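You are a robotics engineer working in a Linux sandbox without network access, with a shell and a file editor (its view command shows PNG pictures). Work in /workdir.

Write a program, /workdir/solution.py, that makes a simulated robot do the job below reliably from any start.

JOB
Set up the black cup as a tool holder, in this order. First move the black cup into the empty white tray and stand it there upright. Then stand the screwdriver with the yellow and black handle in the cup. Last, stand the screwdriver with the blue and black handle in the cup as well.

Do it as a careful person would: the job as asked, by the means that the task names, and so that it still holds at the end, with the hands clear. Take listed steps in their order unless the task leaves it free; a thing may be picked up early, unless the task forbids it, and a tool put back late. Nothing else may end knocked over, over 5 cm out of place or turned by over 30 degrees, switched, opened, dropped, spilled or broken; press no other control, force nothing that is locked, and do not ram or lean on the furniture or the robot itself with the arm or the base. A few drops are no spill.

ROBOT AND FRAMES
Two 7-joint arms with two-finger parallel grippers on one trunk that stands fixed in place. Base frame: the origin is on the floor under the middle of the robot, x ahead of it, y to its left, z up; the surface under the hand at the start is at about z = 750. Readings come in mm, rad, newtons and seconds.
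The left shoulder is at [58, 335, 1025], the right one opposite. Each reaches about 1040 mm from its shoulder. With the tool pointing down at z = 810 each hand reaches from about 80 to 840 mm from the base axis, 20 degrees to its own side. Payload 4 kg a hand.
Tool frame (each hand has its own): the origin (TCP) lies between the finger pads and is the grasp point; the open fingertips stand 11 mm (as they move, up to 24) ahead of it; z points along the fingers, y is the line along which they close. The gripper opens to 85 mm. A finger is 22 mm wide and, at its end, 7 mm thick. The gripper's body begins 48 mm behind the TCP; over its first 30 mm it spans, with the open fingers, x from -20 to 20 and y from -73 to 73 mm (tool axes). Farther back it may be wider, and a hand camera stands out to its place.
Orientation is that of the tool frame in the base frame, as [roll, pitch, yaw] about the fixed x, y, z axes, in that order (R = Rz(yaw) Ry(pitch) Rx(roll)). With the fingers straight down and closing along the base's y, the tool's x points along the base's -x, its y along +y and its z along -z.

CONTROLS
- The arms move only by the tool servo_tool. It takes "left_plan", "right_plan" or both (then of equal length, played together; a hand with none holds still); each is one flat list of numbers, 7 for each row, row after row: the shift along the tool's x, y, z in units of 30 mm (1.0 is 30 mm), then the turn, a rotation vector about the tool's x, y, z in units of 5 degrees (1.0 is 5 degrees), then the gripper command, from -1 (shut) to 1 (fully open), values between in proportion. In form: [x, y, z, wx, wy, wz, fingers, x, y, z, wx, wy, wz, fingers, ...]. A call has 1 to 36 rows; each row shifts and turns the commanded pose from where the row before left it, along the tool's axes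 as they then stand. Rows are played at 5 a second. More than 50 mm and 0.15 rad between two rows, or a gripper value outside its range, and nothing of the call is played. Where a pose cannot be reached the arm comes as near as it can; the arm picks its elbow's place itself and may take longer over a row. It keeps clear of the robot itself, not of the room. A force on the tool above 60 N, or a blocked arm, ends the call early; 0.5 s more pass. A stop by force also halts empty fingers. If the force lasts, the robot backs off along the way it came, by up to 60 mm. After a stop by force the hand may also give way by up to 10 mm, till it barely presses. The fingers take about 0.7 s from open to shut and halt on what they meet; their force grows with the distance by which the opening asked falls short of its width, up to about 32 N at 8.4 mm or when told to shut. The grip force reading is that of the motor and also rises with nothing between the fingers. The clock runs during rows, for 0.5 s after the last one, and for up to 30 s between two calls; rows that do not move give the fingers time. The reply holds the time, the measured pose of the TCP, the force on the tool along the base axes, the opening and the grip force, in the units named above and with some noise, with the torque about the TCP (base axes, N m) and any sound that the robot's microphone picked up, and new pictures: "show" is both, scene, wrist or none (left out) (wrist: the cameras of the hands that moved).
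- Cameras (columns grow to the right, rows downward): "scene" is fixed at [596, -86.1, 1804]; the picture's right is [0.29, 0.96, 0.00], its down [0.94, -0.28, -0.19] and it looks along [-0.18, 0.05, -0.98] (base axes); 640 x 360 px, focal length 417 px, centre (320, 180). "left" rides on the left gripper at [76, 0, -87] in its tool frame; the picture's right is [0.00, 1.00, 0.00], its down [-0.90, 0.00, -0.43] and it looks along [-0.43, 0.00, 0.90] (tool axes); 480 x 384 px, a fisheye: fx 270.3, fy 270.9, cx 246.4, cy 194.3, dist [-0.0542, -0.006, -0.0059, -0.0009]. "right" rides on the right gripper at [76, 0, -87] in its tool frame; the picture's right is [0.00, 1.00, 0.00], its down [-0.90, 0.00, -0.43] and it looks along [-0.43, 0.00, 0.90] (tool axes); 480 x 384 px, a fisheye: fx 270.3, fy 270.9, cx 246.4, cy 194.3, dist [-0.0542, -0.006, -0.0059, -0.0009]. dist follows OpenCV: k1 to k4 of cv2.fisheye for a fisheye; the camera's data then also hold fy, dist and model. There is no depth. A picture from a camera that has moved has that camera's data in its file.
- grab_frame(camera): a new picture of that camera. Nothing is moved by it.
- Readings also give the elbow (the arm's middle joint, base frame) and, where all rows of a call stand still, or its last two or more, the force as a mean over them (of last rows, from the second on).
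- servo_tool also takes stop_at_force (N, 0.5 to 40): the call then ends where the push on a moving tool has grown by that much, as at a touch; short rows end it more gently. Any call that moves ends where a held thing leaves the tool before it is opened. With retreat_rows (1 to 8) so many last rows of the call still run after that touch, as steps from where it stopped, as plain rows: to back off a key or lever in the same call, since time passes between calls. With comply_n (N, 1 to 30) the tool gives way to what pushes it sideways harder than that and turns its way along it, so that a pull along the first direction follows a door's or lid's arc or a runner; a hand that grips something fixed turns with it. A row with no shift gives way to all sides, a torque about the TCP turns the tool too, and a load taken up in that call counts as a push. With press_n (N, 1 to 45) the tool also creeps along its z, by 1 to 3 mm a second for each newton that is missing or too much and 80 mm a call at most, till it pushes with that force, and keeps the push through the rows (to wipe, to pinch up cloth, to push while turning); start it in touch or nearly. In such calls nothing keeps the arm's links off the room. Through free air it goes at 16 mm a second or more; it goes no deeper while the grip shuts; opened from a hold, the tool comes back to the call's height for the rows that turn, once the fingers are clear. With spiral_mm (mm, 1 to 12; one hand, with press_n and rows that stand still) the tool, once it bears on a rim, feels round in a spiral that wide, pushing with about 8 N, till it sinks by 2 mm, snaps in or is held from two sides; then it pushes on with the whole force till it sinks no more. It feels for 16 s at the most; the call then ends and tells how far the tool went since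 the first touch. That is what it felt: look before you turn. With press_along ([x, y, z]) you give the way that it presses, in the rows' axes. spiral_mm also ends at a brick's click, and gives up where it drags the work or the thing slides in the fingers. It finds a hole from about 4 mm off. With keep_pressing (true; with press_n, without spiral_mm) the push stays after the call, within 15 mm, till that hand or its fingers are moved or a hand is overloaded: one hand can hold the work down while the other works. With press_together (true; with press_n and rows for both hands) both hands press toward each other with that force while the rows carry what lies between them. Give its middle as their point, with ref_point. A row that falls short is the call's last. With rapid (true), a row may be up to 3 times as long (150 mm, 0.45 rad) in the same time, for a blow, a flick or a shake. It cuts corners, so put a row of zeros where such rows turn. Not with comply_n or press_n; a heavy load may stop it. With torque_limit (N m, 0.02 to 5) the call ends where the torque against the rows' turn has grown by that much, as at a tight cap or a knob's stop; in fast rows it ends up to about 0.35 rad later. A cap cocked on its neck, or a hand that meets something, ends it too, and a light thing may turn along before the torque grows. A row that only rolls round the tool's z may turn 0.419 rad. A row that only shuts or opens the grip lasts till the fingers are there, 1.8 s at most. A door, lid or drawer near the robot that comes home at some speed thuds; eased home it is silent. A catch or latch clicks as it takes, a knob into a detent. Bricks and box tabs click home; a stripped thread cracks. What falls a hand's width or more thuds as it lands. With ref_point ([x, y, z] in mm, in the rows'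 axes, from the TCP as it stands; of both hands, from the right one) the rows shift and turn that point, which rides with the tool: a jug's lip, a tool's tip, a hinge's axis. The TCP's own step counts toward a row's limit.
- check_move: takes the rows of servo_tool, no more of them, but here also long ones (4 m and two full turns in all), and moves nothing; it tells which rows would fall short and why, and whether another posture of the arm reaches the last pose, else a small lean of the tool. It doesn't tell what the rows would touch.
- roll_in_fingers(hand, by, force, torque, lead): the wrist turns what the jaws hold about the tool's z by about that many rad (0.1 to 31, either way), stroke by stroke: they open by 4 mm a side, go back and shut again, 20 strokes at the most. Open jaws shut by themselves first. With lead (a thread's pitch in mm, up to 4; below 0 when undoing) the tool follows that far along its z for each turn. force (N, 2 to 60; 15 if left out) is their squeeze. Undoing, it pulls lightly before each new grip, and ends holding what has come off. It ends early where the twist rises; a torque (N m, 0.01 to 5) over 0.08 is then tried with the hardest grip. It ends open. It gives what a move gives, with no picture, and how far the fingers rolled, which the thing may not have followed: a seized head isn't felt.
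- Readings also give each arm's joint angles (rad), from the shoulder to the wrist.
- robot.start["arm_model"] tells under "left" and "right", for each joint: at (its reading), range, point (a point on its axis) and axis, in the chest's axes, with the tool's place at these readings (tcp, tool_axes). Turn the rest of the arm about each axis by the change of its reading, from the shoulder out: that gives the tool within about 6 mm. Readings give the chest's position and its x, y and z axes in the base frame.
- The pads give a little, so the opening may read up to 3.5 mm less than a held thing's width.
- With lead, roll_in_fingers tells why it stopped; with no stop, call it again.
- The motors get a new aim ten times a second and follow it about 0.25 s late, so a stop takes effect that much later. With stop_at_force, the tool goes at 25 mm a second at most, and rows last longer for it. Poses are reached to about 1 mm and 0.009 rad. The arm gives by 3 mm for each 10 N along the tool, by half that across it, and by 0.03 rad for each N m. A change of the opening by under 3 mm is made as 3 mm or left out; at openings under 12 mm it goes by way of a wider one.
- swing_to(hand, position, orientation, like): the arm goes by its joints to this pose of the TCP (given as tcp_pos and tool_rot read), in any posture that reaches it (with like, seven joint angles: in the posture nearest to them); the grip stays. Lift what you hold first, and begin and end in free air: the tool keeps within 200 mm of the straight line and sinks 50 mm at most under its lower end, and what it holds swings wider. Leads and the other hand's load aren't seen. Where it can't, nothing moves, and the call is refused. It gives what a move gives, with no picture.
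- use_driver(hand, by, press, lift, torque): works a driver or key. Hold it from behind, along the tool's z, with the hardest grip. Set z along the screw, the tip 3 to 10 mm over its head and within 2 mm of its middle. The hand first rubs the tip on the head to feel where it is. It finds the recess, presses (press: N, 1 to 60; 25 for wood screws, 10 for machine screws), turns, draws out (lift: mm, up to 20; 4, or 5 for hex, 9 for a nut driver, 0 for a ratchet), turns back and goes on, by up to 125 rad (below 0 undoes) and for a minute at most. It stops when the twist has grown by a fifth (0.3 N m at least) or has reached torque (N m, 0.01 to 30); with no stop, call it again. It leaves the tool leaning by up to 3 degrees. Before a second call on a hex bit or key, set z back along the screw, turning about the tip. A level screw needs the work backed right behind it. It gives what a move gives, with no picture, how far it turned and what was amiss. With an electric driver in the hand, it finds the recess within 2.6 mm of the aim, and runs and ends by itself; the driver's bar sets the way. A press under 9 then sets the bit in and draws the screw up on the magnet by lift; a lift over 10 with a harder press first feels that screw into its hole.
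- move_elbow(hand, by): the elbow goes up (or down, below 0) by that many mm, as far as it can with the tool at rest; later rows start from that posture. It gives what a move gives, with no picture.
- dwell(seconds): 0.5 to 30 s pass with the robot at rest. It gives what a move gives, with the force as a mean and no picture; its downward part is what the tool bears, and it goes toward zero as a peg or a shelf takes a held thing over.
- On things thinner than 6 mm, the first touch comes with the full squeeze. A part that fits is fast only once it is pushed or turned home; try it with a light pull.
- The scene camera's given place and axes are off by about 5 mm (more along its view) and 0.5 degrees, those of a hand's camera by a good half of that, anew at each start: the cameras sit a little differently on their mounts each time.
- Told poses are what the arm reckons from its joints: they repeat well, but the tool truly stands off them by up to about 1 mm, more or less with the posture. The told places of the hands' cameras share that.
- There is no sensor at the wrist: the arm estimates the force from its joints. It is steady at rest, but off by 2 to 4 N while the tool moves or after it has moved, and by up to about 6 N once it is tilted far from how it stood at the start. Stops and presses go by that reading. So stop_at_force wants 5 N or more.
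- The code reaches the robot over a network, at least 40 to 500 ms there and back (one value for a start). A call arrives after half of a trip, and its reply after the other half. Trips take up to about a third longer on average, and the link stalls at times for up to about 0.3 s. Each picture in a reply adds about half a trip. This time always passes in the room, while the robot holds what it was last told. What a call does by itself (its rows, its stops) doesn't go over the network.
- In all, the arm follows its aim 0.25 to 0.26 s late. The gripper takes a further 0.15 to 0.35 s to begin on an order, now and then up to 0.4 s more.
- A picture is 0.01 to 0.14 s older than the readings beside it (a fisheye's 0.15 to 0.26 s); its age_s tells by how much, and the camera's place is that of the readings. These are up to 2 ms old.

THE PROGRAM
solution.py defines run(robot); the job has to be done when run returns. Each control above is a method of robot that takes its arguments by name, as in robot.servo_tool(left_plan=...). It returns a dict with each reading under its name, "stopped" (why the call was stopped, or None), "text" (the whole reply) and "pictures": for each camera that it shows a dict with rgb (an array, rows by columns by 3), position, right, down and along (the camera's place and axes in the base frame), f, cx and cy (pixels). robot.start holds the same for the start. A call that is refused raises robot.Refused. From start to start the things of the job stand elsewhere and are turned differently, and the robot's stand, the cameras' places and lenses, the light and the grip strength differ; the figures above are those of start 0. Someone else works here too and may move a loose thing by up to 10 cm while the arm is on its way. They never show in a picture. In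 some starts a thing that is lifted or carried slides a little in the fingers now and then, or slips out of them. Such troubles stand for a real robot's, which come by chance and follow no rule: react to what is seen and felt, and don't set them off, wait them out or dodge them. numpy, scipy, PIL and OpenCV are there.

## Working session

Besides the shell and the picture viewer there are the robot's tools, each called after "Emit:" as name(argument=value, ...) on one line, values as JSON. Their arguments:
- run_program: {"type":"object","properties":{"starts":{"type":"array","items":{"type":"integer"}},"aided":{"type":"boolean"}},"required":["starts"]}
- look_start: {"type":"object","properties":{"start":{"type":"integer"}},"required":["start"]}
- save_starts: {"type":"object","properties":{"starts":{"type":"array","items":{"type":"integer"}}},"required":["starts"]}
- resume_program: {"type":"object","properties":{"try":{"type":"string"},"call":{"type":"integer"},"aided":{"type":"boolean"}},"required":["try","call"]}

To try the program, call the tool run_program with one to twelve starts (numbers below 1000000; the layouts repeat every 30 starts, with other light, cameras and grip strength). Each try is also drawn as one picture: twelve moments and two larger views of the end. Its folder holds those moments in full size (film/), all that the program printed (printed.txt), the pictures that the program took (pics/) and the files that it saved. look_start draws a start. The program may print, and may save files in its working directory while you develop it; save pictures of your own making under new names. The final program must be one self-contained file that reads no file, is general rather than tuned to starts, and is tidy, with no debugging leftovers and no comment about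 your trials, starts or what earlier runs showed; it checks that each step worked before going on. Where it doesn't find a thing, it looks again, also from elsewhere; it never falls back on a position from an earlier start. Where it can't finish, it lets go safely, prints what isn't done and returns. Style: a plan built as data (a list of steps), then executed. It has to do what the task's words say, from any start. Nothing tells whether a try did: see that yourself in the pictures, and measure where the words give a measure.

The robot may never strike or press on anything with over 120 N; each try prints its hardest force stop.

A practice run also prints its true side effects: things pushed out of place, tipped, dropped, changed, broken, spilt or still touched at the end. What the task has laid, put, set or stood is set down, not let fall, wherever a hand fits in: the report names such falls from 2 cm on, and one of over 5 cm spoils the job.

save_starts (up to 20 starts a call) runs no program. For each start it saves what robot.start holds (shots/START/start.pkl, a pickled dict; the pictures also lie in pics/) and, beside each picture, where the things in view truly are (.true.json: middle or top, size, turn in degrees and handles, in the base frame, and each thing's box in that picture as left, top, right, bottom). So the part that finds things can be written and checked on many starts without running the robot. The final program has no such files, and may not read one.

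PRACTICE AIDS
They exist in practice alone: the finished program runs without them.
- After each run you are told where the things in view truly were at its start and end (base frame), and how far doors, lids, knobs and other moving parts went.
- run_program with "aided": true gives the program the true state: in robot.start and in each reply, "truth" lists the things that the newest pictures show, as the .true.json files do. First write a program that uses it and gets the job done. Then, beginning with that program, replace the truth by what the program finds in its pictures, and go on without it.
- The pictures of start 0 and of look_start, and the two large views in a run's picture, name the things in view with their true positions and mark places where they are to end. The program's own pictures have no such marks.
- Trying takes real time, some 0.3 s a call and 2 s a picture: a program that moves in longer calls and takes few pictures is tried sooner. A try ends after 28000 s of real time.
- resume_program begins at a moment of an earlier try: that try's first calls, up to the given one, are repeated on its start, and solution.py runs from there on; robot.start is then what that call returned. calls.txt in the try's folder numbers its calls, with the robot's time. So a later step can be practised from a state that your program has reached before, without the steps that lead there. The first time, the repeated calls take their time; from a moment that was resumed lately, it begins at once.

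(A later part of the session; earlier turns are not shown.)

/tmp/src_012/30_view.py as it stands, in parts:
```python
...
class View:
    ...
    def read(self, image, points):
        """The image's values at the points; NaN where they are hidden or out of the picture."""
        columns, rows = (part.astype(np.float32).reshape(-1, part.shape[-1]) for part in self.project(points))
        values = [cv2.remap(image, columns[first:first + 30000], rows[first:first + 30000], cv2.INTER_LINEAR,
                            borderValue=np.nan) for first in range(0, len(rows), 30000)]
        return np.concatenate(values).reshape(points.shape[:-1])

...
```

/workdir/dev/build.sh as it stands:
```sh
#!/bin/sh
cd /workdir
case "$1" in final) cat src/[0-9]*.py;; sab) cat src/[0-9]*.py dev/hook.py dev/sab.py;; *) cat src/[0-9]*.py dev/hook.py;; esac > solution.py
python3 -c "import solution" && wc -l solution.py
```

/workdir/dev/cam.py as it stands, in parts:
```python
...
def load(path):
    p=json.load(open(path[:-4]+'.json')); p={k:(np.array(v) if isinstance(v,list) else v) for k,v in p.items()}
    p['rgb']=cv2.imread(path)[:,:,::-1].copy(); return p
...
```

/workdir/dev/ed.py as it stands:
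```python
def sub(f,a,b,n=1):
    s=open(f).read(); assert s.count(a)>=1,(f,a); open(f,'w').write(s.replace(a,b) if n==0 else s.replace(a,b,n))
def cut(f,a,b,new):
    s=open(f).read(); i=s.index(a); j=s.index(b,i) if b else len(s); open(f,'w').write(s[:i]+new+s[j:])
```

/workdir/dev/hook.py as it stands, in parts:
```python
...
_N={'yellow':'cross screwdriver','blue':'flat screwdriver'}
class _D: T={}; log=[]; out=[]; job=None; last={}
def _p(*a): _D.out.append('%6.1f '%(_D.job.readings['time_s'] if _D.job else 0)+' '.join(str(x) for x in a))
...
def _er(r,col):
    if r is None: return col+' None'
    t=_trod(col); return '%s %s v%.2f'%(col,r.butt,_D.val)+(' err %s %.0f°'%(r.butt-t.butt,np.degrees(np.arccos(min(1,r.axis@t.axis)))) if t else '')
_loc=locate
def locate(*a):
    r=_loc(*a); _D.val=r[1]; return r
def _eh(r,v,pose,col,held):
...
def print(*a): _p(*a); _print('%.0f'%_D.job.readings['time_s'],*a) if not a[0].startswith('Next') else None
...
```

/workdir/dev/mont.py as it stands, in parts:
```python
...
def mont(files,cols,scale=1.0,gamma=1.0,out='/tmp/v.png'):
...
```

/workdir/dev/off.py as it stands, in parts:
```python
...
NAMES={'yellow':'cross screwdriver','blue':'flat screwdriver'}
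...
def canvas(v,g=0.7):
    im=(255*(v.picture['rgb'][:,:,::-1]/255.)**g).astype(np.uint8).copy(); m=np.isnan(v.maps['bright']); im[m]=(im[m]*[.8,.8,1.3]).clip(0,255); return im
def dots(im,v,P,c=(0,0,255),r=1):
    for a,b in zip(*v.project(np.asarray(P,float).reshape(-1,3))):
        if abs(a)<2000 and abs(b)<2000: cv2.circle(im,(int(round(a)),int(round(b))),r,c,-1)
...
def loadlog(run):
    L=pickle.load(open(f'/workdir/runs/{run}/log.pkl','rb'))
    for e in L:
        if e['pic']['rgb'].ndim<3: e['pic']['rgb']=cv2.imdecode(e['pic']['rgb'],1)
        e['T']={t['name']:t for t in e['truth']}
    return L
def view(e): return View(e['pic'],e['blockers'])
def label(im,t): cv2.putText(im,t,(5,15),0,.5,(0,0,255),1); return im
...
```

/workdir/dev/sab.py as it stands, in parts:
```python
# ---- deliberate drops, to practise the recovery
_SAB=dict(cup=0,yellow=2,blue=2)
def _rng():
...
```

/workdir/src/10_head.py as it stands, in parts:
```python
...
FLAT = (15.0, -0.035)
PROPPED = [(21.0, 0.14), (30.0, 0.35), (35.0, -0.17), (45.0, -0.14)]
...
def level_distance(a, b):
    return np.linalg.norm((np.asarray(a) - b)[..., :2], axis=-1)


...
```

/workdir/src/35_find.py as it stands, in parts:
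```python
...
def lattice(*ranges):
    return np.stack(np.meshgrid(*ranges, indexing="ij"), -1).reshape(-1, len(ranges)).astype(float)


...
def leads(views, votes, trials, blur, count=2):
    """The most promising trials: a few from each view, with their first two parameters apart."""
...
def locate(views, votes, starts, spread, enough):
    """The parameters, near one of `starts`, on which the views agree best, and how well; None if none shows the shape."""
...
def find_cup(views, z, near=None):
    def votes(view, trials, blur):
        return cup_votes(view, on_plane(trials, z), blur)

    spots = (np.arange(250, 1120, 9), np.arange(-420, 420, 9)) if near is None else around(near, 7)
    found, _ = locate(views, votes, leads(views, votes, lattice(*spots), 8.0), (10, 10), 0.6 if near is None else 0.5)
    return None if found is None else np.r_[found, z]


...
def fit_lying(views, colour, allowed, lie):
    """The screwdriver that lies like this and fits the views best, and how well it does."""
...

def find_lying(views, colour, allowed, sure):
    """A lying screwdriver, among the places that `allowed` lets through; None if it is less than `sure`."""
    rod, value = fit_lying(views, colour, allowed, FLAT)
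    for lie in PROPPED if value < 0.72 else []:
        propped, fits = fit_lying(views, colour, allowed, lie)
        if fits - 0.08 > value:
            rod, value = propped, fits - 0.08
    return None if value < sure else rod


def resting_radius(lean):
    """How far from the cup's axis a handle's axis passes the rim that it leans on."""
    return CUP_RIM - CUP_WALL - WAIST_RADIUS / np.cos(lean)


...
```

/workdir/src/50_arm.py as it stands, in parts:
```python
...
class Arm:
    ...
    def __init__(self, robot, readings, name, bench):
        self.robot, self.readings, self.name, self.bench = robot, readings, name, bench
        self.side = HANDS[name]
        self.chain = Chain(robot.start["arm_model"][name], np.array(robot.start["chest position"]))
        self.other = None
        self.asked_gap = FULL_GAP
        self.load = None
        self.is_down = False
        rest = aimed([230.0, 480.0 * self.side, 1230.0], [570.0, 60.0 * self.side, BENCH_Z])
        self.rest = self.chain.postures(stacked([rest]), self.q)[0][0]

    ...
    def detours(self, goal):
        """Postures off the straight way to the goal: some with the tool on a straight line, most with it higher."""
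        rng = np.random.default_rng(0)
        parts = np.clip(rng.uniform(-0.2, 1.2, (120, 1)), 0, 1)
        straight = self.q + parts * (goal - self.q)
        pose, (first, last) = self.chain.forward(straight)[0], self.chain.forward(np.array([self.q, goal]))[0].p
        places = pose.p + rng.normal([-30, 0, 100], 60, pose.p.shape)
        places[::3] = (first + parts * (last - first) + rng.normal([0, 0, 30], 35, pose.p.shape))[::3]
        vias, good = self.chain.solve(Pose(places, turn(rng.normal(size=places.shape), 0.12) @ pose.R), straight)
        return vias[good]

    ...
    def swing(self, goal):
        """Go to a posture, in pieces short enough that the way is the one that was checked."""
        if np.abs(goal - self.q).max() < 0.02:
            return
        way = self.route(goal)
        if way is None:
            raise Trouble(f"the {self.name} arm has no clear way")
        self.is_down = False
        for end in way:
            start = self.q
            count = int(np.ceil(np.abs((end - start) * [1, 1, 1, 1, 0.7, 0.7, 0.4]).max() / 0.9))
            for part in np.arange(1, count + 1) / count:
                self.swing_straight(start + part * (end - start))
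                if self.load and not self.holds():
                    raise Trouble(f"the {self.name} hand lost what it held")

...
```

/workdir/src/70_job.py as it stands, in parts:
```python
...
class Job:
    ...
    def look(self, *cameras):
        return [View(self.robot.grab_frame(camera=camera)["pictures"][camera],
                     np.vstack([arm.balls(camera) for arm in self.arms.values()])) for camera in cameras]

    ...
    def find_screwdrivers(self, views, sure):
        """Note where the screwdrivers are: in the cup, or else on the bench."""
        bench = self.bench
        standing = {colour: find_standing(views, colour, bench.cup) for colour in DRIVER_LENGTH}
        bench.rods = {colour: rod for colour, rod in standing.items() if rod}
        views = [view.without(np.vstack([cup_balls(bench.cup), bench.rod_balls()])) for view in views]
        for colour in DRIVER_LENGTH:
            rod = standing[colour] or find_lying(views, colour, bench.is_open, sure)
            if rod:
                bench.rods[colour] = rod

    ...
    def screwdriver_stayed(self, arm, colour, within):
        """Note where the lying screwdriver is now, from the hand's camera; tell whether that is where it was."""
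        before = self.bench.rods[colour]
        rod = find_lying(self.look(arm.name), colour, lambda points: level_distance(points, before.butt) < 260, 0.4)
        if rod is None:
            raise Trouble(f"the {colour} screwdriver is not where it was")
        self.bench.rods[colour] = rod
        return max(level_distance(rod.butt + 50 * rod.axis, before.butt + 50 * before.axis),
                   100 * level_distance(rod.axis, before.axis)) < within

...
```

```bash
cd /workdir/src && python3 - <<'E'
import sys; sys.path.insert(0,'../dev')
from ed import *
cut('35_find.py','def find_lying(','def resting_radius(','''def find_lying(views, colour, allowed, lies, sure):
    """A screwdriver that lies in one of these ways, best of all flat, where `allowed`; None if it is less than `sure`."""
    best, best_value = None, sure
    for lie in lies:
        rod, value = fit_lying(views, colour, allowed, lie)
        value -= 0 if lie == FLAT else 0.08
        if value > best_value:
            best, best_value = rod, value
    return best


''')
sub('70_job.py','find_lying(views, colour, bench.is_open, sure)','find_lying(views, colour, bench.is_open, [FLAT], sure)')
sub('70_job.py','''        rod = find_lying(self.look(arm.name), colour, lambda points: level_distance(points, before.butt) < 260, 0.4)
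''','''        rod = find_lying(self.look(arm.name), colour, lambda points: level_distance(points, before.butt) < 260,
                         [FLAT, *PROPPED], 0.5)
''')
sub('35_find.py','''    found, _ = locate(views, votes, leads(views, votes, lattice(*spots), 8.0), (10, 10), 0.6 if near is None else 0.5)
    return None if found is None else np.r_[found, z]''','''    found, value = locate(views, votes, leads(views, votes, lattice(*spots), 8.0), (10, 10), 0.6 if near is None else 0.5)
    return np.r_[found, z] if value > 0.3 else None''')
sub('50_arm.py','''        self.is_down = False
        rest =''','''        self.is_down = False
        self.dead_ends = 0
        rest =''')
sub('50_arm.py','rng = np.random.default_rng(0)\n        parts','rng = np.random.default_rng(self.dead_ends)\n        parts')
sub('50_arm.py','''        if way is None:
            raise''','''        if way is None:
            self.dead_ends += 1
            raise''')
sub('../dev/sab.py','_SAB=dict(cup=0,yellow=2,blue=2)','_SAB=dict(cup=1,yellow=1,blue=1)')
sub('../dev/hook.py',"""return '%s %s v%.2f'%(col,r.butt,_D.val)""","""return '%s %s v%.2f'%(col,r.butt,max(_D.vals[-(5 if _D.log[-1]['tag']=='screwdriver_stayed' else 1):]))""")
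sub('../dev/hook.py',"r=_loc(*a); _D.val=r[1]; return r","r=_loc(*a); _D.val=r[1]; _D.vals.append(r[1]); return r")
sub('../dev/hook.py',"class _D: T={};","class _D: T={}; vals=[];")
E
cd ..; dev/build.sh sab
```

```text
1481 solution.py
```

Emit:
run_program(starts=[60,63,65,75,78,89], aided=true)

```text
start 60: the program ran to its end; ended at 3111 s after 488 calls; force stops 0; side effects: none; picture: runs/018_start60/film.png
truly, at the start (base frame, mm): cup middle [669.0, -11.0, 813.0], turned -175.0 degrees; parts tray middle [435.0, 6.0, 765.0], turned 73.0 degrees; cross screwdriver middle [506.0, 297.0, 765.0], turned -37.0 degrees; flat screwdriver middle [491.0, -217.0, 765.0], turned 7.0 degrees; tester hood middle [673.0, -265.0, 837.0], turned to -0.0 degrees (shut 0.0, open 92.0); test button middle [655.0, -410.0, 794.0], slid to -0.0 (shut 0.0, open 3.0)
truly, at the end (base frame, mm): cup middle [494.0, 13.0, 829.0], turned -155.0 degrees; parts tray middle [435.0, 6.0, 765.0], turned 73.0 degrees; cross screwdriver middle [666.0, 305.0, 760.0], turned -74.0 degrees; flat screwdriver middle [491.0, -217.0, 765.0], turned 7.0 degrees
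truly, parts that move: tester hood turns from 0 (shut) to 92 (open) degrees: -0 at the start, -0 to -0 on the way, -0 at the end; test button slides from 0 (shut) to 3 (open) mm: -0 at the start, -0 to -0 on the way, -0 at the end; tool drawer slides from 0 (shut) to 380 (open) mm: 0 at the start, 0 to 0 on the way, 0 at the end; inspect button slides from 0 (shut) to 3 (open) mm: -0 at the start, -0 to -0 on the way, -0 at the end; read code button slides from 0 (shut) to 3 (open) mm: -0 at the start, -0 to -0 on the way, -0 at the end; calibrate button slides from 0 (shut) to 3 (open) mm: -0 at the start, -0 to -0 on the way, -0 at the end; blue bar lamp switch turns from -35 (shut) to 35 (open) degrees: 35 at the start, 35 to 35 on the way, 35 at the end; ring light dial turns from -100 (shut) to 100 (open) degrees: 100 at the start, 100 to 100 on the way, 100 at the end
95 Trouble: sabotage.
169 Trouble: the yellow screwdriver has moved.
256 Trouble: sabotage.
402 Trouble: the yellow screwdriver has moved.
552 Trouble: the yellow screwdriver has moved.
697 Trouble: the yellow screwdriver has moved.
911 Trouble: the yellow screwdriver is not to be seen.
1076 Trouble: the yellow screwdriver has moved.
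1312 Trouble: the yellow screwdriver is not to be seen.
1526 Trouble: the yellow screwdriver has moved.
1668 Trouble: the yellow screwdriver has moved.
1902 Trouble: the yellow screwdriver is not to be seen.
2159 Trouble: the yellow screwdriver is not to be seen.
2324 Trouble: the yellow screwdriver has moved.
2563 Trouble: the yellow screwdriver is not to be seen.
2688 Trouble: the yellow screwdriver has moved.
2804 Trouble: the yellow screwdriver has moved.
2914 Trouble: the yellow screwdriver has moved.
3111 Not done: stand the yellow and black screwdriver in the cup; stand the blue and black screwdriver in the cup.

start 63: the program ran to its end; ended at 2966 s after 535 calls; force stops 0; side effects: flat screwdriver on the floor; picture: runs/018_start63/film.png
truly, at the start (base frame, mm): cup middle [941.0, -18.0, 813.0], turned 159.0 degrees; parts tray middle [523.0, -28.0, 765.0], turned -77.0 degrees; cross screwdriver middle [510.0, 310.0, 765.0], turned 124.0 degrees; flat screwdriver middle [581.0, -336.0, 765.0], turned 0.0 degrees; power board middle [729.0, 182.0, 781.0], turned -90.0 degrees
truly, at the end (base frame, mm): cup middle [525.0, -30.0, 817.0], turned -95.0 degrees; parts tray middle [521.0, -26.0, 765.0], turned -77.0 degrees; cross screwdriver middle [555.0, -60.0, 860.0], turned 135.0 degrees; flat screwdriver middle [195.0, -256.0, 15.0], turned -99.0 degrees
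truly, parts that move: tester hood turns from 0 (shut) to 92 (open) degrees: -0 at the start, -0 to -0 on the way, -0 at the end; test button slides from 0 (shut) to 3 (open) mm: -0 at the start, -0 to -0 on the way, -0 at the end; back belt switch turns from -50 (shut) to 50 (open) degrees: 0 at the start, 0 to 0 on the way, 0 at the end; belt speed dial turns from -90 (shut) to 90 (open) degrees: 0 at the start, 0 to 0 on the way, 0 at the end; tool drawer slides from 0 (shut) to 380 (open) mm: 0 at the start, 0 to 0 on the way, 0 at the end; inspect button slides from 0 (shut) to 3 (open) mm: -0 at the start, -0 to -0 on the way, -0 at the end; read code button slides from 0 (shut) to 3 (open) mm: -0 at the start, -0 to -0 on the way, -0 at the end; calibrate button slides from 0 (shut) to 3 (open) mm: -0 at the start, -0 to -0 on the way, -0 at the end
100 Trouble: sabotage.
217 Trouble: the cup did not come to stand in the tray.
414 Trouble: sabotage.
611 Trouble: sabotage.
746 Trouble: no hand can get at the blue screwdriver.
929 Trouble: no hand can get at the blue screwdriver.
1076 Trouble: no hand can get at the blue screwdriver.
1230 Trouble: no hand can get at the blue screwdriver.
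1428 Trouble: no hand can get at the blue screwdriver.
1617 Trouble: no hand can get at the blue screwdriver.
1808 Trouble: no hand can get at the blue screwdriver.
1997 Trouble: no hand can get at the blue screwdriver.
2195 Trouble: no hand can get at the blue screwdriver.
2385 Trouble: no hand can get at the blue screwdriver.
2575 Trouble: no hand can get at the blue screwdriver.
2770 Trouble: no hand can get at the blue screwdriver.
2966 Not done: stand the blue and black screwdriver in the cup.

start 65: the program ran to its end; ended at 768 s after 248 calls; force stops 0; side effects: none; picture: runs/018_start65/film.png
truly, at the start (base frame, mm): cup middle [737.0, -115.0, 813.0], turned 124.0 degrees; parts tray middle [492.0, -88.0, 765.0], turned -177.0 degrees; cross screwdriver middle [546.0, 330.0, 765.0], turned 82.0 degrees; flat screwdriver middle [554.0, -350.0, 765.0], turned -127.0 degrees
truly, at the end (base frame, mm): cup middle [479.0, -100.0, 817.0], turned 167.0 degrees; parts tray middle [490.0, -88.0, 765.0], turned -177.0 degrees; cross screwdriver middle [477.0, -83.0, 838.0], turned -55.0 degrees; flat screwdriver middle [519.0, -84.0, 865.0], turned -140.0 degrees
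truly, parts that move: inspect button slides from 0 (shut) to 3 (open) mm: -0 at the start, -0 to -0 on the way, -0 at the end; tester hood turns from 0 (shut) to 92 (open) degrees: -0 at the start, -0 to -0 on the way, -0 at the end; test button slides from 0 (shut) to 3 (open) mm: -0 at the start, -0 to -0 on the way, -0 at the end; tool drawer slides from 0 (shut) to 380 (open) mm: 0 at the start, 0 to 0 on the way, 0 at the end; read code button slides from 0 (shut) to 3 (open) mm: -0 at the start, -0 to -0 on the way, -0 at the end; calibrate button slides from 0 (shut) to 3 (open) mm: -0 at the start, -0 to -0 on the way, -0 at the end; blue bar lamp switch turns from -35 (shut) to 35 (open) degrees: 35 at the start, 35 to 35 on the way, 35 at the end; stock cupboard door turns from 0 (shut) to 110 (open) degrees: 0 at the start, 0 to 0 on the way, 0 at the end
89 Trouble: sabotage.
226 Trouble: the right hand did not arrive (stopped in row 6 (right hand): the held thing left the tool; the commanded pose is now the measured one).
317 Trouble: sabotage.
501 Trouble: the blue screwdriver does not sit right in the fingers.
632 Trouble: sabotage.
768 The job is done.

start 75: the program ran to its end; ended at 753 s after 288 calls; force stops 0; side effects: none; picture: runs/018_start75/film.png
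truly, at the start (base frame, mm): cup middle [857.0, -94.0, 813.0], turned 179.0 degrees; parts tray middle [317.0, 31.0, 765.0], turned -34.0 degrees; cross screwdriver middle [354.0, 324.0, 765.0], turned 74.0 degrees; flat screwdriver middle [340.0, -228.0, 765.0], turned 70.0 degrees; tester hood middle [573.0, -215.0, 837.0], turned to -0.0 degrees (shut 0.0, open 92.0); test button middle [555.0, -360.0, 794.0], slid to -0.0 (shut 0.0, open 3.0); power board middle [702.0, 232.0, 781.0], turned -90.0 degrees
truly, at the end (base frame, mm): cup middle [310.0, 35.0, 817.0], turned -53.0 degrees; parts tray middle [307.0, 34.0, 765.0], turned -32.0 degrees; cross screwdriver middle [315.0, 76.0, 860.0], turned -86.0 degrees; flat screwdriver middle [267.0, 29.0, 863.0], turned -4.0 degrees; back belt switch middle [498.0, -790.0, 1140.0], turned to 0.0 degrees (shut -50.0, open 50.0)
truly, parts that move: tester hood turns from 0 (shut) to 92 (open) degrees: -0 at the start, -0 to -0 on the way, -0 at the end; test button slides from 0 (shut) to 3 (open) mm: -0 at the start, -0 to -0 on the way, -0 at the end; inspect button slides from 0 (shut) to 3 (open) mm: -0 at the start, -0 to -0 on the way, -0 at the end; read code button slides from 0 (shut) to 3 (open) mm: -0 at the start, -0 to -0 on the way, -0 at the end; back belt switch turns from -50 (shut) to 50 (open) degrees: 0 at the start, 0 to 0 on the way, 0 at the end; tool drawer slides from 0 (shut) to 380 (open) mm: 0 at the start, 0 to 0 on the way, 0 at the end; belt speed dial turns from -90 (shut) to 90 (open) degrees: 0 at the start, 0 to 0 on the way, 0 at the end; sliding clamp rail slides from 0 (shut) to 14 (open) mm: -0 at the start, -0 to -0 on the way, -0 at the end
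95 Trouble: sabotage.
196 Trouble: the cup did not come to stand in the tray.
388 Trouble: sabotage.
446 Trouble: the left hand did not arrive (stopped in row 6 (left hand): the held thing left the tool; the commanded pose is now the measured one).
626 Trouble: sabotage.
753 The job is done.

start 78: the program ran to its end; ended at 2238 s after 487 calls; force stops 0; side effects: black cup tipped; picture: runs/018_start78/film.png
truly, at the start (base frame, mm): cup middle [843.0, 34.0, 813.0], turned -38.0 degrees; parts tray middle [643.0, 65.0, 765.0], turned -177.0 degrees; cross screwdriver middle [519.0, 385.0, 765.0], turned 54.0 degrees; flat screwdriver middle [515.0, -370.0, 765.0], turned 28.0 degrees; tester hood middle [773.0, -215.0, 837.0], turned to -0.0 degrees (shut 0.0, open 92.0)
truly, at the end (base frame, mm): cup middle [649.0, 96.0, 816.0], turned -105.0 degrees; parts tray middle [645.0, 65.0, 765.0], turned -176.0 degrees; cross screwdriver middle [613.0, 142.0, 788.0], turned -50.0 degrees; flat screwdriver middle [592.0, 126.0, 784.0], turned -30.0 degrees
truly, parts that move: tester hood turns from 0 (shut) to 92 (open) degrees: -0 at the start, -0 to -0 on the way, -0 at the end; inspect button slides from 0 (shut) to 3 (open) mm: -0 at the start, -0 to -0 on the way, -0 at the end; read code button slides from 0 (shut) to 3 (open) mm: -0 at the start, -0 to -0 on the way, -0 at the end; calibrate button slides from 0 (shut) to 3 (open) mm: -0 at the start, -0 to -0 on the way, -0 at the end; blue bar lamp switch turns from -35 (shut) to 35 (open) degrees: 35 at the start, 35 to 35 on the way, 35 at the end; tool drawer slides from 0 (shut) to 380 (open) mm: 0 at the start, 0 to 0 on the way, 0 at the end; test button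 slides from 0 (shut) to 3 (open) mm: -0 at the start, -0 to -0 on the way, -0 at the end; back belt switch turns from -50 (shut) to 50 (open) degrees: 0 at the start, 0 to 0 on the way, 0 at the end
96 Trouble: sabotage.
178 Trouble: sabotage.
360 Trouble: sabotage.
590 Trouble: the cup or the tray is not to be seen.
718 Trouble: the cup or the tray is not to be seen.
827 Trouble: the cup or the tray is not to be seen.
948 Trouble: the cup or the tray is not to be seen.
1078 Trouble: the cup or the tray is not to be seen.
1205 Trouble: the cup or the tray is not to be seen.
1334 Trouble: the cup or the tray is not to be seen.
1466 Trouble: the cup or the tray is not to be seen.
1595 Trouble: the cup or the tray is not to be seen.
1727 Trouble: the cup or the tray is not to be seen.
1853 Trouble: the cup or the tray is not to be seen.
1978 Trouble: the cup or the tray is not to be seen.
2109 Trouble: the cup or the tray is not to be seen.
2238 Not done: stand the black cup in the white tray.

start 89: the program ran to its end; ended at 727 s after 218 calls; force stops 0; side effects: none; picture: runs/018_start89/film.png
truly, at the start (base frame, mm): cup middle [820.0, -89.0, 813.0], turned 22.0 degrees; parts tray middle [438.0, 35.0, 765.0], turned -22.0 degrees; cross screwdriver middle [500.0, 469.0, 765.0], turned -160.0 degrees; flat screwdriver middle [543.0, -283.0, 765.0], turned 127.0 degrees; tester hood middle [673.0, -215.0, 837.0], turned to -0.0 degrees (shut 0.0, open 92.0)
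truly, at the end (base frame, mm): cup middle [417.0, 39.0, 817.0], turned 18.0 degrees; parts tray middle [438.0, 35.0, 765.0], turned -21.0 degrees; cross screwdriver middle [391.0, 3.0, 859.0], turned 68.0 degrees; flat screwdriver middle [458.0, 22.0, 864.0], turned 150.0 degrees
truly, parts that move: tester hood turns from 0 (shut) to 92 (open) degrees: -0 at the start, -0 to -0 on the way, -0 at the end; test button slides from 0 (shut) to 3 (open) mm: -0 at the start, -0 to -0 on the way, -0 at the end; tool drawer slides from 0 (shut) to 380 (open) mm: 0 at the start, 0 to 0 on the way, 0 at the end; inspect button slides from 0 (shut) to 3 (open) mm: -0 at the start, -0 to -0 on the way, -0 at the end; read code button slides from 0 (shut) to 3 (open) mm: -0 at the start, -0 to -0 on the way, -0 at the end; calibrate button slides from 0 (shut) to 3 (open) mm: -0 at the start, -0 to -0 on the way, -0 at the end; blue bar lamp switch turns from -35 (shut) to 35 (open) degrees: 35 at the start, 35 to 35 on the way, 35 at the end; ring light dial turns from -100 (shut) to 100 (open) degrees: 100 at the start, 100 to 100 on the way, 100 at the end
104 Trouble: sabotage.
270 Trouble: sabotage.
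470 Trouble: the blue screwdriver needs another grasp.
578 Trouble: sabotage.
727 The job is done.
```

```bash
cd /workdir && f(){ grep -E "SABOT|TRUTH|Trouble|choose|Next|find_cup|held thing|let_go" runs/018_start$1/log.txt | awk -v a=$2 -v b=$3 '$1>=a && $1<=b' | sed 's/ \+/ /g;s/screwdriver//;s/\[pic/[/' | cut -c1-110; echo; }; f 60 80 410; f 78 80 460; f 63 560 620
```

```text
 82.7 TRUTH cup [673.0, -10.0, 813.0] yaw -177.0 tilt 1
 90.5 SABOTAGE cup [486.8 -47.9 929.7]
 90.5 TRUTH cup [494.0, 13.0, 829.0] yaw -155.0 tilt 18
 94.8 Trouble: sabotage.
 105.8 find_cup [479.9 18.1 750. ] err [-14.1 5.1] v0.67 [ 8, 3.8s]
 125.8 find_cup [482. 20.1 750. ] err [-12. 7.1] v0.74 [ 9, 4.9s]
 125.8 Next: stand the yellow and black  in the cup.
 125.8 choose_grasp left s42 g56 b30 w1 r0 c1.9 [ 9, 22.4s]
 165.8 TRUTH cross  [513.0, 232.0, 765.0] yaw -41.0 tilt 20
 169.4 TRUTH cross  [520.0, 207.0, 765.0] yaw -42.0 tilt 0
 169.4 Trouble: the yellow  has moved.
 185.3 find_cup [478.7 18.3 750. ] err [-15.3 5.3] v0.65 [ 14, 1.2s]
 204.6 find_cup [481.6 21.1 750. ] err [-12.4 8.1] v0.59 [ 15, 1.5s]
 204.6 Next: stand the yellow and black  in the cup.
 204.6 choose_grasp left s42 g56 b38 w1 r0 c1.8 [ 15, 7.3s]
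 252.0 SABOTAGE yellow [538.1 254.6 941.9]
 252.0 TRUTH cross  [666.0, 305.0, 760.0] yaw -74.0 tilt 140
 256.0 Trouble: sabotage.
 268.3 find_cup [478.6 17.3 750. ] err [-15.4 4.3] v0.66 [ 21, 4.4s]
 288.3 find_cup [481.9 20.3 750. ] err [-12.1 7.3] v0.72 [ 22, 3.3s]
 321.4 find_cup [484.6 18.3 750. ] err [-9.4 5.3] v0.77 [ 23, 8.0s]
 363.0 find_cup [484.6 18.3 750. ] err [-9.4 5.3] v0.74 [ 24, 5.6s]
 363.0 Next: stand the yellow and black  in the cup.
 363.0 choose_grasp right s42 g56 b45 w1 r0 c0.9 [ 24, 5.6s]
 401.9 Trouble: the yellow  has moved.

 91.9 SABOTAGE cup [719.9 115.8 930.9]
 91.9 TRUTH cup [684.0, 60.0, 833.0] yaw -68.0 tilt 19
 94.0 TRUTH cup [678.0, 62.0, 831.0] yaw -69.0 tilt 19
 96.0 Trouble: sabotage.
 107.7 find_cup [662.6 63.2 750. ] err [-13.4 1.2] v0.60 [ 8, 4.1s]
 123.7 find_cup [665. 59.7 750. ] err [-11. -2.3] v0.70 [ 9, 6.4s]
 123.7 Next: stand the yellow and black  in the cup.
 123.7 choose_grasp right s42 g56 b45 w1 r0 c0.8 [ 9, 5.5s]
 174.8 SABOTAGE yellow [520.9 283.9 914.4]
 174.8 TRUTH cross  [573.0, 347.0, 766.0] yaw 40.0 tilt 43
 178.5 Trouble: sabotage.
 189.8 find_cup [662.1 63.2 750. ] err [-13.9 1.2] v0.63 [ 15, 1.3s]
 204.8 find_cup [663.9 63.2 750. ] err [-12.1 1.2] v0.72 [ 16, 1.9s]
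 204.8 Next: stand the yellow and black  in the cup.
 204.8 choose_grasp right s42 g56 b38 w1 r0 c0.9 [ 16, 3.8s]
 258.2 find_cup [687.4 59.6 754. ] err [11.4 -2.4] v0.47 [ 22, 0.4s]
 264.3 find_cup [680.9 52.9 754. ] err [ 4.9 -9.1] v0.52 [ 24, 0.9s]
 272.5 TRUTH cup [675.0, 66.0, 831.0] yaw -68.0 tilt 23
 274.6 let_go right [675. 103.1 939.9] yellow
 274.6 TRUTH cross  [665.0, 82.0, 855.0] yaw -98.0 tilt 66
 287.1 find_cup [664.3 65.1 750. ] err [-12.7 0.1] v0.62 [ 27, 2.8s]
 302.8 find_cup [664.1 60.9 750. ] err [-12.9 -4.1] v0.68 [ 28, 4.8s]
 302.8 Next: stand the blue and black  in the cup.
 302.8 choose_grasp right s42 g56 b15 w-1 r0 c2.9 [ 28, 48.6s]
 356.4 SABOTAGE blue [ 544.9 -337.2 921.5]
 356.4 TRUTH flat  [532.0, -267.0, 758.0] yaw 41.0 tilt 157
 360.1 Trouble: sabotage.
 370.8 find_cup [667.7 62.7 750. ] err [-9.3 -2.3] v0.63 [ 34, 2.8s]
 386.6 find_cup [663.1 65. 750. ] err [-13.9 0. ] v0.70 [ 35, 4.2s]
 386.6 Next: stand the blue and black  in the cup.
 386.6 choose_grasp right s42 g56 b30 w1 r0 c3.0 [ 35, 16.5s]
 444.5 find_cup [659.8 67.8 754. ] err [-17.2 2.8] v0.70 [ 41, 1.3s]
 451.1 find_cup [657.5 68.8 754. ] err [-19.5 3.8] v0.71 [ 43, 1.6s]
 459.4 TRUTH cup [676.0, 62.0, 830.0] yaw -63.0 tilt 22
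 459.4 TRUTH cross  [662.0, 78.0, 856.0] yaw -92.0 tilt 67

 606.8 SABOTAGE blue [ 464.8 -285.7 955.1]
 606.8 TRUTH flat  [302.0, -294.0, 40.0] yaw -155.0 tilt 102
 608.8 TRUTH flat  [195.0, -256.0, 15.0] yaw -99.0 tilt 0
 610.8 Trouble: sabotage.
```

```bash
cd /workdir && awk '$1>=330 && $1<=520' runs/018_start65/log.txt | grep -v "find_tray\|find_standing.*None" | sed 's/ \+/ /g;s/screwdriver//;s/\[pic/[/' | cut -c1-130; echo; awk '$1>=100 && $1<=330' runs/018_start63/log.txt | grep -v "find_standing\|find_lying" | sed 's/ \+/ /g;s/screwdriver//;s/\[pic/[/' | cut -c1-120 | head -42
```

```text
 331.7 find_cup [484. -84.4 750. ] err [11. 2.6] v0.70 [ 33, 3.5s]
 348.9 find_cup [488.3 -87.1 750. ] err [15.3 -0.1] v0.77 [ 34, 6.1s]
 348.9 find_lying yellow [615.4 251.9 766.8] v0.76 err [-2.4 -0.3 -1.7] 5° [ 34, 18.4s]
 348.9 find_lying blue [ 622.7 -266.9 766.8] v0.87 err [ 4.3 -2.4 1.8] 2° [ 34, 17.6s]
 348.9 Next: stand the yellow and black  in the cup.
 348.9 choose_grasp left s58 g56 b15 w-1 r-12 c5.9 [ 34, 24.3s]
 388.9 find_lying yellow [619.7 248.6 766.8] v0.79 err [ 1.9 -3.5 -1.7] 3° [ 35, 4.7s]
 391.7 find_lying yellow [618.7 249.1 766.8] v0.79 err [ 0.9 -3.1 -1.7] 4° [ 36, 3.1s]
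 391.7 #126 servo_tool left [588.5 292.9 784.1] gap 56.3 F [1.0, 0.3, 0.3] 
 399.5 find_slide assumed (56 -0 7 165°) slide 5 true (52 -4 3 161°) [ 37, 0.2s]
 411.6 find_slide assumed (56 -0 7 165°) slide 4 true (51 -3 -1 155°) [ 38, 0.1s]
 411.6 find_cup [482.5 -89.8 754. ] err [ 9.5 -2.8] v0.71 [ 40, 0.3s]
 413.2 #137 servo_tool left [482.4 -75.9 994.6] gap 29.6 F [1.3, 2.7, 2.6] 
 416.4 find_cup [482.6 -91.8 754. ] err [ 9.6 -4.8] v0.68 [ 42, 0.2s]
 416.4 TRUTH cup [480.0, -103.0, 817.0] yaw 167.0 tilt 0
 416.4 #140 servo_tool left [493.9 -97.2 911.6] gap 29.6 F [0.3, 2.3, 3.1] stopped in row 34 (left hand): the force on the tool ch
 426.3 let_go left [ 503.6 -114.4 915.6] yellow
 426.3 TRUTH cross  [502.0, -110.0, 857.0] yaw -82.0 tilt 97
 428.3 TRUTH cross  [478.0, -83.0, 838.0] yaw -55.0 tilt 121
 441.7 find_cup [482. -98.6 750. ] err [2. 2.4] v0.77 [ 45, 1.8s]
 457.8 find_cup [ 482.2 -102.8 750. ] err [ 2.2 -1.8] v0.79 [ 46, 1.3s]
 457.8 find_standing yellow [446.7 -34.2 924.4] v0.77 err [-1.2 5.7 -1. ] 4° [ 46, 0.4s]
 457.8 find_lying blue [ 621.6 -267.6 766.8] v0.88 err [ 3.2 -3.1 1.8] 2° [ 46, 12.5s]
 457.8 Next: stand the blue and black  in the cup.
 457.8 choose_grasp right s42 g56 b30 w1 r0 c2.6 [ 46, 46.1s]
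 489.6 find_lying blue [ 622.3 -265.7 766.8] v0.83 err [ 3.9 -1.2 1.8] 2° [ 47, 7.2s]
 489.6 TRUTH flat  [576.0, -326.0, 765.0] yaw -126.0 tilt 1
 492.9 TRUTH flat  [589.0, -310.0, 765.0] yaw -126.0 tilt 0
 492.9 find_lying blue [ 620.9 -264.6 766.8] v0.81 err [-31. -41.1 1.8] 2° [ 48, 5.4s]
 492.9 TRUTH flat  [600.0, -298.0, 765.0] yaw -127.0 tilt 0
 492.9 #162 servo_tool right [ 600.6 -291.8 779.4] gap 56.0 F [-2.2, 0.3, 2.2] 
 501.3 find_slide assumed (-37 -0 -5 30°) slide None true (-97 -2 -35 28°) [ 49, 0.2s]
 501.3 Trouble: the blue  does not sit right in the fingers.

 100.1 Trouble: sabotage.
 112.3 find_cup [ 673.5 -146.4 750. ] err [ 20.5 -16.4] v0.47 [ 8, 3.5s]
 112.3 find_tray [519.1 -26. 750. ] err [-3.9 2. ] [ 8, 2.8s]
 132.7 find_cup [ 658.6 -144.4 750. ] err [ 5.6 -14.4] v0.51 [ 9, 6.8s]
 132.7 find_tray [525.8 -32.9 750. ] err [ 2.8 -4.9] [ 9, 8.7s]
 132.7 Next: stand the black cup in the white tray.
 132.7 choose_cup_grasp right [240. 0.] c0.2 [ 9, 8.7s]
 159.8 find_cup [ 659.4 -146. 750. ] err [ 6.4 -16. ] v0.59 [ 10, 0.1s]
 161.6 find_cup [ 659. -146.1 750. ] err [ 6. -16.1] v0.53 [ 11, 0.2s]
 161.6 #43 servo_tool right [ 628.4 -199.9 869.7] gap 44.0 F [-1.6, -0.6, 2.4] 
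 172.0 find_tray [523.4 -28.3 750. ] err [ 3.4 -2.3] cup [514.0, -25.0, 873.0] tilt 20 [ 14, 0.6s]
 175.0 #51 servo_tool right [498. -88. 891.5] gap 4.8 F [0.2, -2.5, 0.0] stopped in row 17 (right hand): the force on th
 179.1 find_tray [522.9 -29.3 750. ] err [ 1.9 -3.3] cup [515.0, -24.0, 830.0] tilt 20 [ 17, 1.4s]
 184.6 find_tray [522. -28.5 750. ] err [ 1. -2.5] cup [514.0, -24.0, 873.0] tilt 20 [ 20, 0.6s]
 187.6 #61 servo_tool right [497.5 -88.2 891.1] gap 4.8 F [0.8, -3.2, -0.1] stopped in row 18 (right hand): the force on
 191.9 find_tray [522.3 -27.4 750. ] err [ 1.3 -1.4] cup [515.0, -24.0, 829.0] tilt 20 [ 23, 0.7s]
 197.4 find_tray [523.8 -28.4 750. ] err [ 2.8 -2.4] cup [515.0, -24.0, 872.0] tilt 20 [ 26, 0.6s]
 200.1 #71 servo_tool right [497.6 -88.6 890.8] gap 4.8 F [-0.8, -1.6, 3.1] stopped in row 17 (right hand): the force on
 204.3 find_tray [523.7 -27.8 750. ] err [ 2.7 -1.8] cup [515.0, -24.0, 829.0] tilt 20 [ 29, 0.6s]
 209.6 find_tray [521.9 -27.5 750. ] err [ 0.9 -1.5] cup [514.0, -24.0, 872.0] tilt 20 [ 32, 0.4s]
 212.5 #81 servo_tool right [496.9 -89.1 891.2] gap 4.8 F [-1.2, -2.0, 1.0] stopped in row 18 (right hand): the force on
 216.8 find_tray [521.8 -28.5 750. ] err [ 0.8 -2.5] cup [514.0, -25.0, 829.0] tilt 20 [ 35, 0.6s]
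 216.8 Trouble: the cup did not come to stand in the tray.
 230.3 #88 servo_tool right [ 614.2 -272.4 886.9] gap 4.8 F [1.1, -2.3, -0.9] stopped in row 24 (right hand): the force 
 235.9 let_go right [ 614.2 -272.4 886.9] cup
 235.9 TRUTH cup [561.0, -242.0, 813.0] yaw -106.0 tilt 0
 250.6 find_cup [ 563.1 -243. 750. ] err [ 2.1 -1. ] v0.84 [ 38, 0.8s]
 250.6 find_tray [518.6 -26. 750. ] err [-2.4 0. ] [ 38, 1.9s]
 269.6 find_cup [ 565.6 -244.7 750. ] err [ 4.6 -2.7] v0.82 [ 39, 2.0s]
 269.6 find_tray [523.7 -30.1 750. ] err [ 2.7 -4.1] [ 39, 2.8s]
 269.6 Next: stand the black cup in the white tray.
 269.6 choose_cup_grasp right [225. 0.] c0.1 [ 39, 10.4s]
 301.0 find_cup [ 566.6 -244.4 750. ] err [ 5.6 -2.4] v0.72 [ 40, 0.3s]
 302.9 find_cup [ 565.5 -244.2 750. ] err [ 4.5 -2.2] v0.76 [ 41, 0.3s]
 302.9 #107 servo_tool right [ 521.7 -288.2 869.2] gap 44.5 F [1.2, -1.8, 2.1] 
 306.1 TRUTH cup [567.0, -244.0, 813.0] yaw -111.0 tilt 1
 313.6 find_tray [523.8 -28. 750. ] err [ 2.8 -2. ] cup [525.0, -30.0, 873.0] tilt 1 [ 44, 1.3s]
 316.5 #115 servo_tool right [493.4 -83.5 873.7] gap 4.0 F [0.2, -1.4, -0.4] stopped in row 21 (right hand): the force o
 321.6 find_tray [523.3 -27.8 750. ] err [ 2.3 -1.8] cup [525.0, -30.0, 817.0] tilt 0 [ 47, 0.9s]
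 321.6 let_go right [493.4 -83.5 873.7] cup
 321.6 TRUTH cup [525.0, -30.0, 817.0] yaw -95.0 tilt 0
```

```bash
cd /workdir && cat > /tmp/g6.py <<'E'
exec(open('/workdir/dev/off.py').read())
L=loadlog('018_start60'); ims=[]
for i in (19,22,23,24):
    e=L[i]; v=view(e); im=canvas(v); t=e['T'][NAMES['yellow']]; dots(im,v,[t['centre'],t['handles'][0]],r=1); ims.append(label(im,'%d %s'%(i,e['tag'])))
mont(ims,2,1.0); print(t, pickle.load(open('/workdir/dev/F.pkl','rb'))[0])
E
python3 /tmp/g6.py; awk '$1>=268 && $1<=560' runs/018_start60/log.txt | grep "find_lying y" | sed 's/ \+/ /g' | cut -c1-110
```

```text
{'name': 'cross screwdriver', 'centre': [666.0, 305.0, 760.0], 'size': [204.0, 34.0, 31.0], 'yaw': -74.0, 'tilt': 140, 'foot_top_z': [725.0, 795.0], 'handles': [[651.0, 359.0, 768.0]]} (array([ 678., -308.]), array([798., 248.]))
 288.3 find_lying yellow None [pic 22, 8.6s]
 321.4 find_lying yellow None [pic 23, 36.6s]
 363.0 find_lying yellow [570.8 280.7 766.8] v0.50 err [ -68.2 -121.6 -7.6] 95° [pic 24, 15.7s]
 401.9 find_lying yellow [636.7 411.3 766.8] v0.76 err [-2.3 9. -7.6] 7° [pic 25, 1.1s]
 432.8 find_lying yellow None [pic 29, 34.0s]
 474.5 find_lying yellow None [pic 30, 25.2s]
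 515.8 find_lying yellow [573.5 276.4 766.8] v0.49 err [ -65.4 -125.9 -7.6] 98° [pic 31, 40.1s]
 552.5 find_lying yellow [636.6 406.9 766.8] v0.81 err [-2.4 4.6 -7.6] 7° [pic 32, 4.6s]
```

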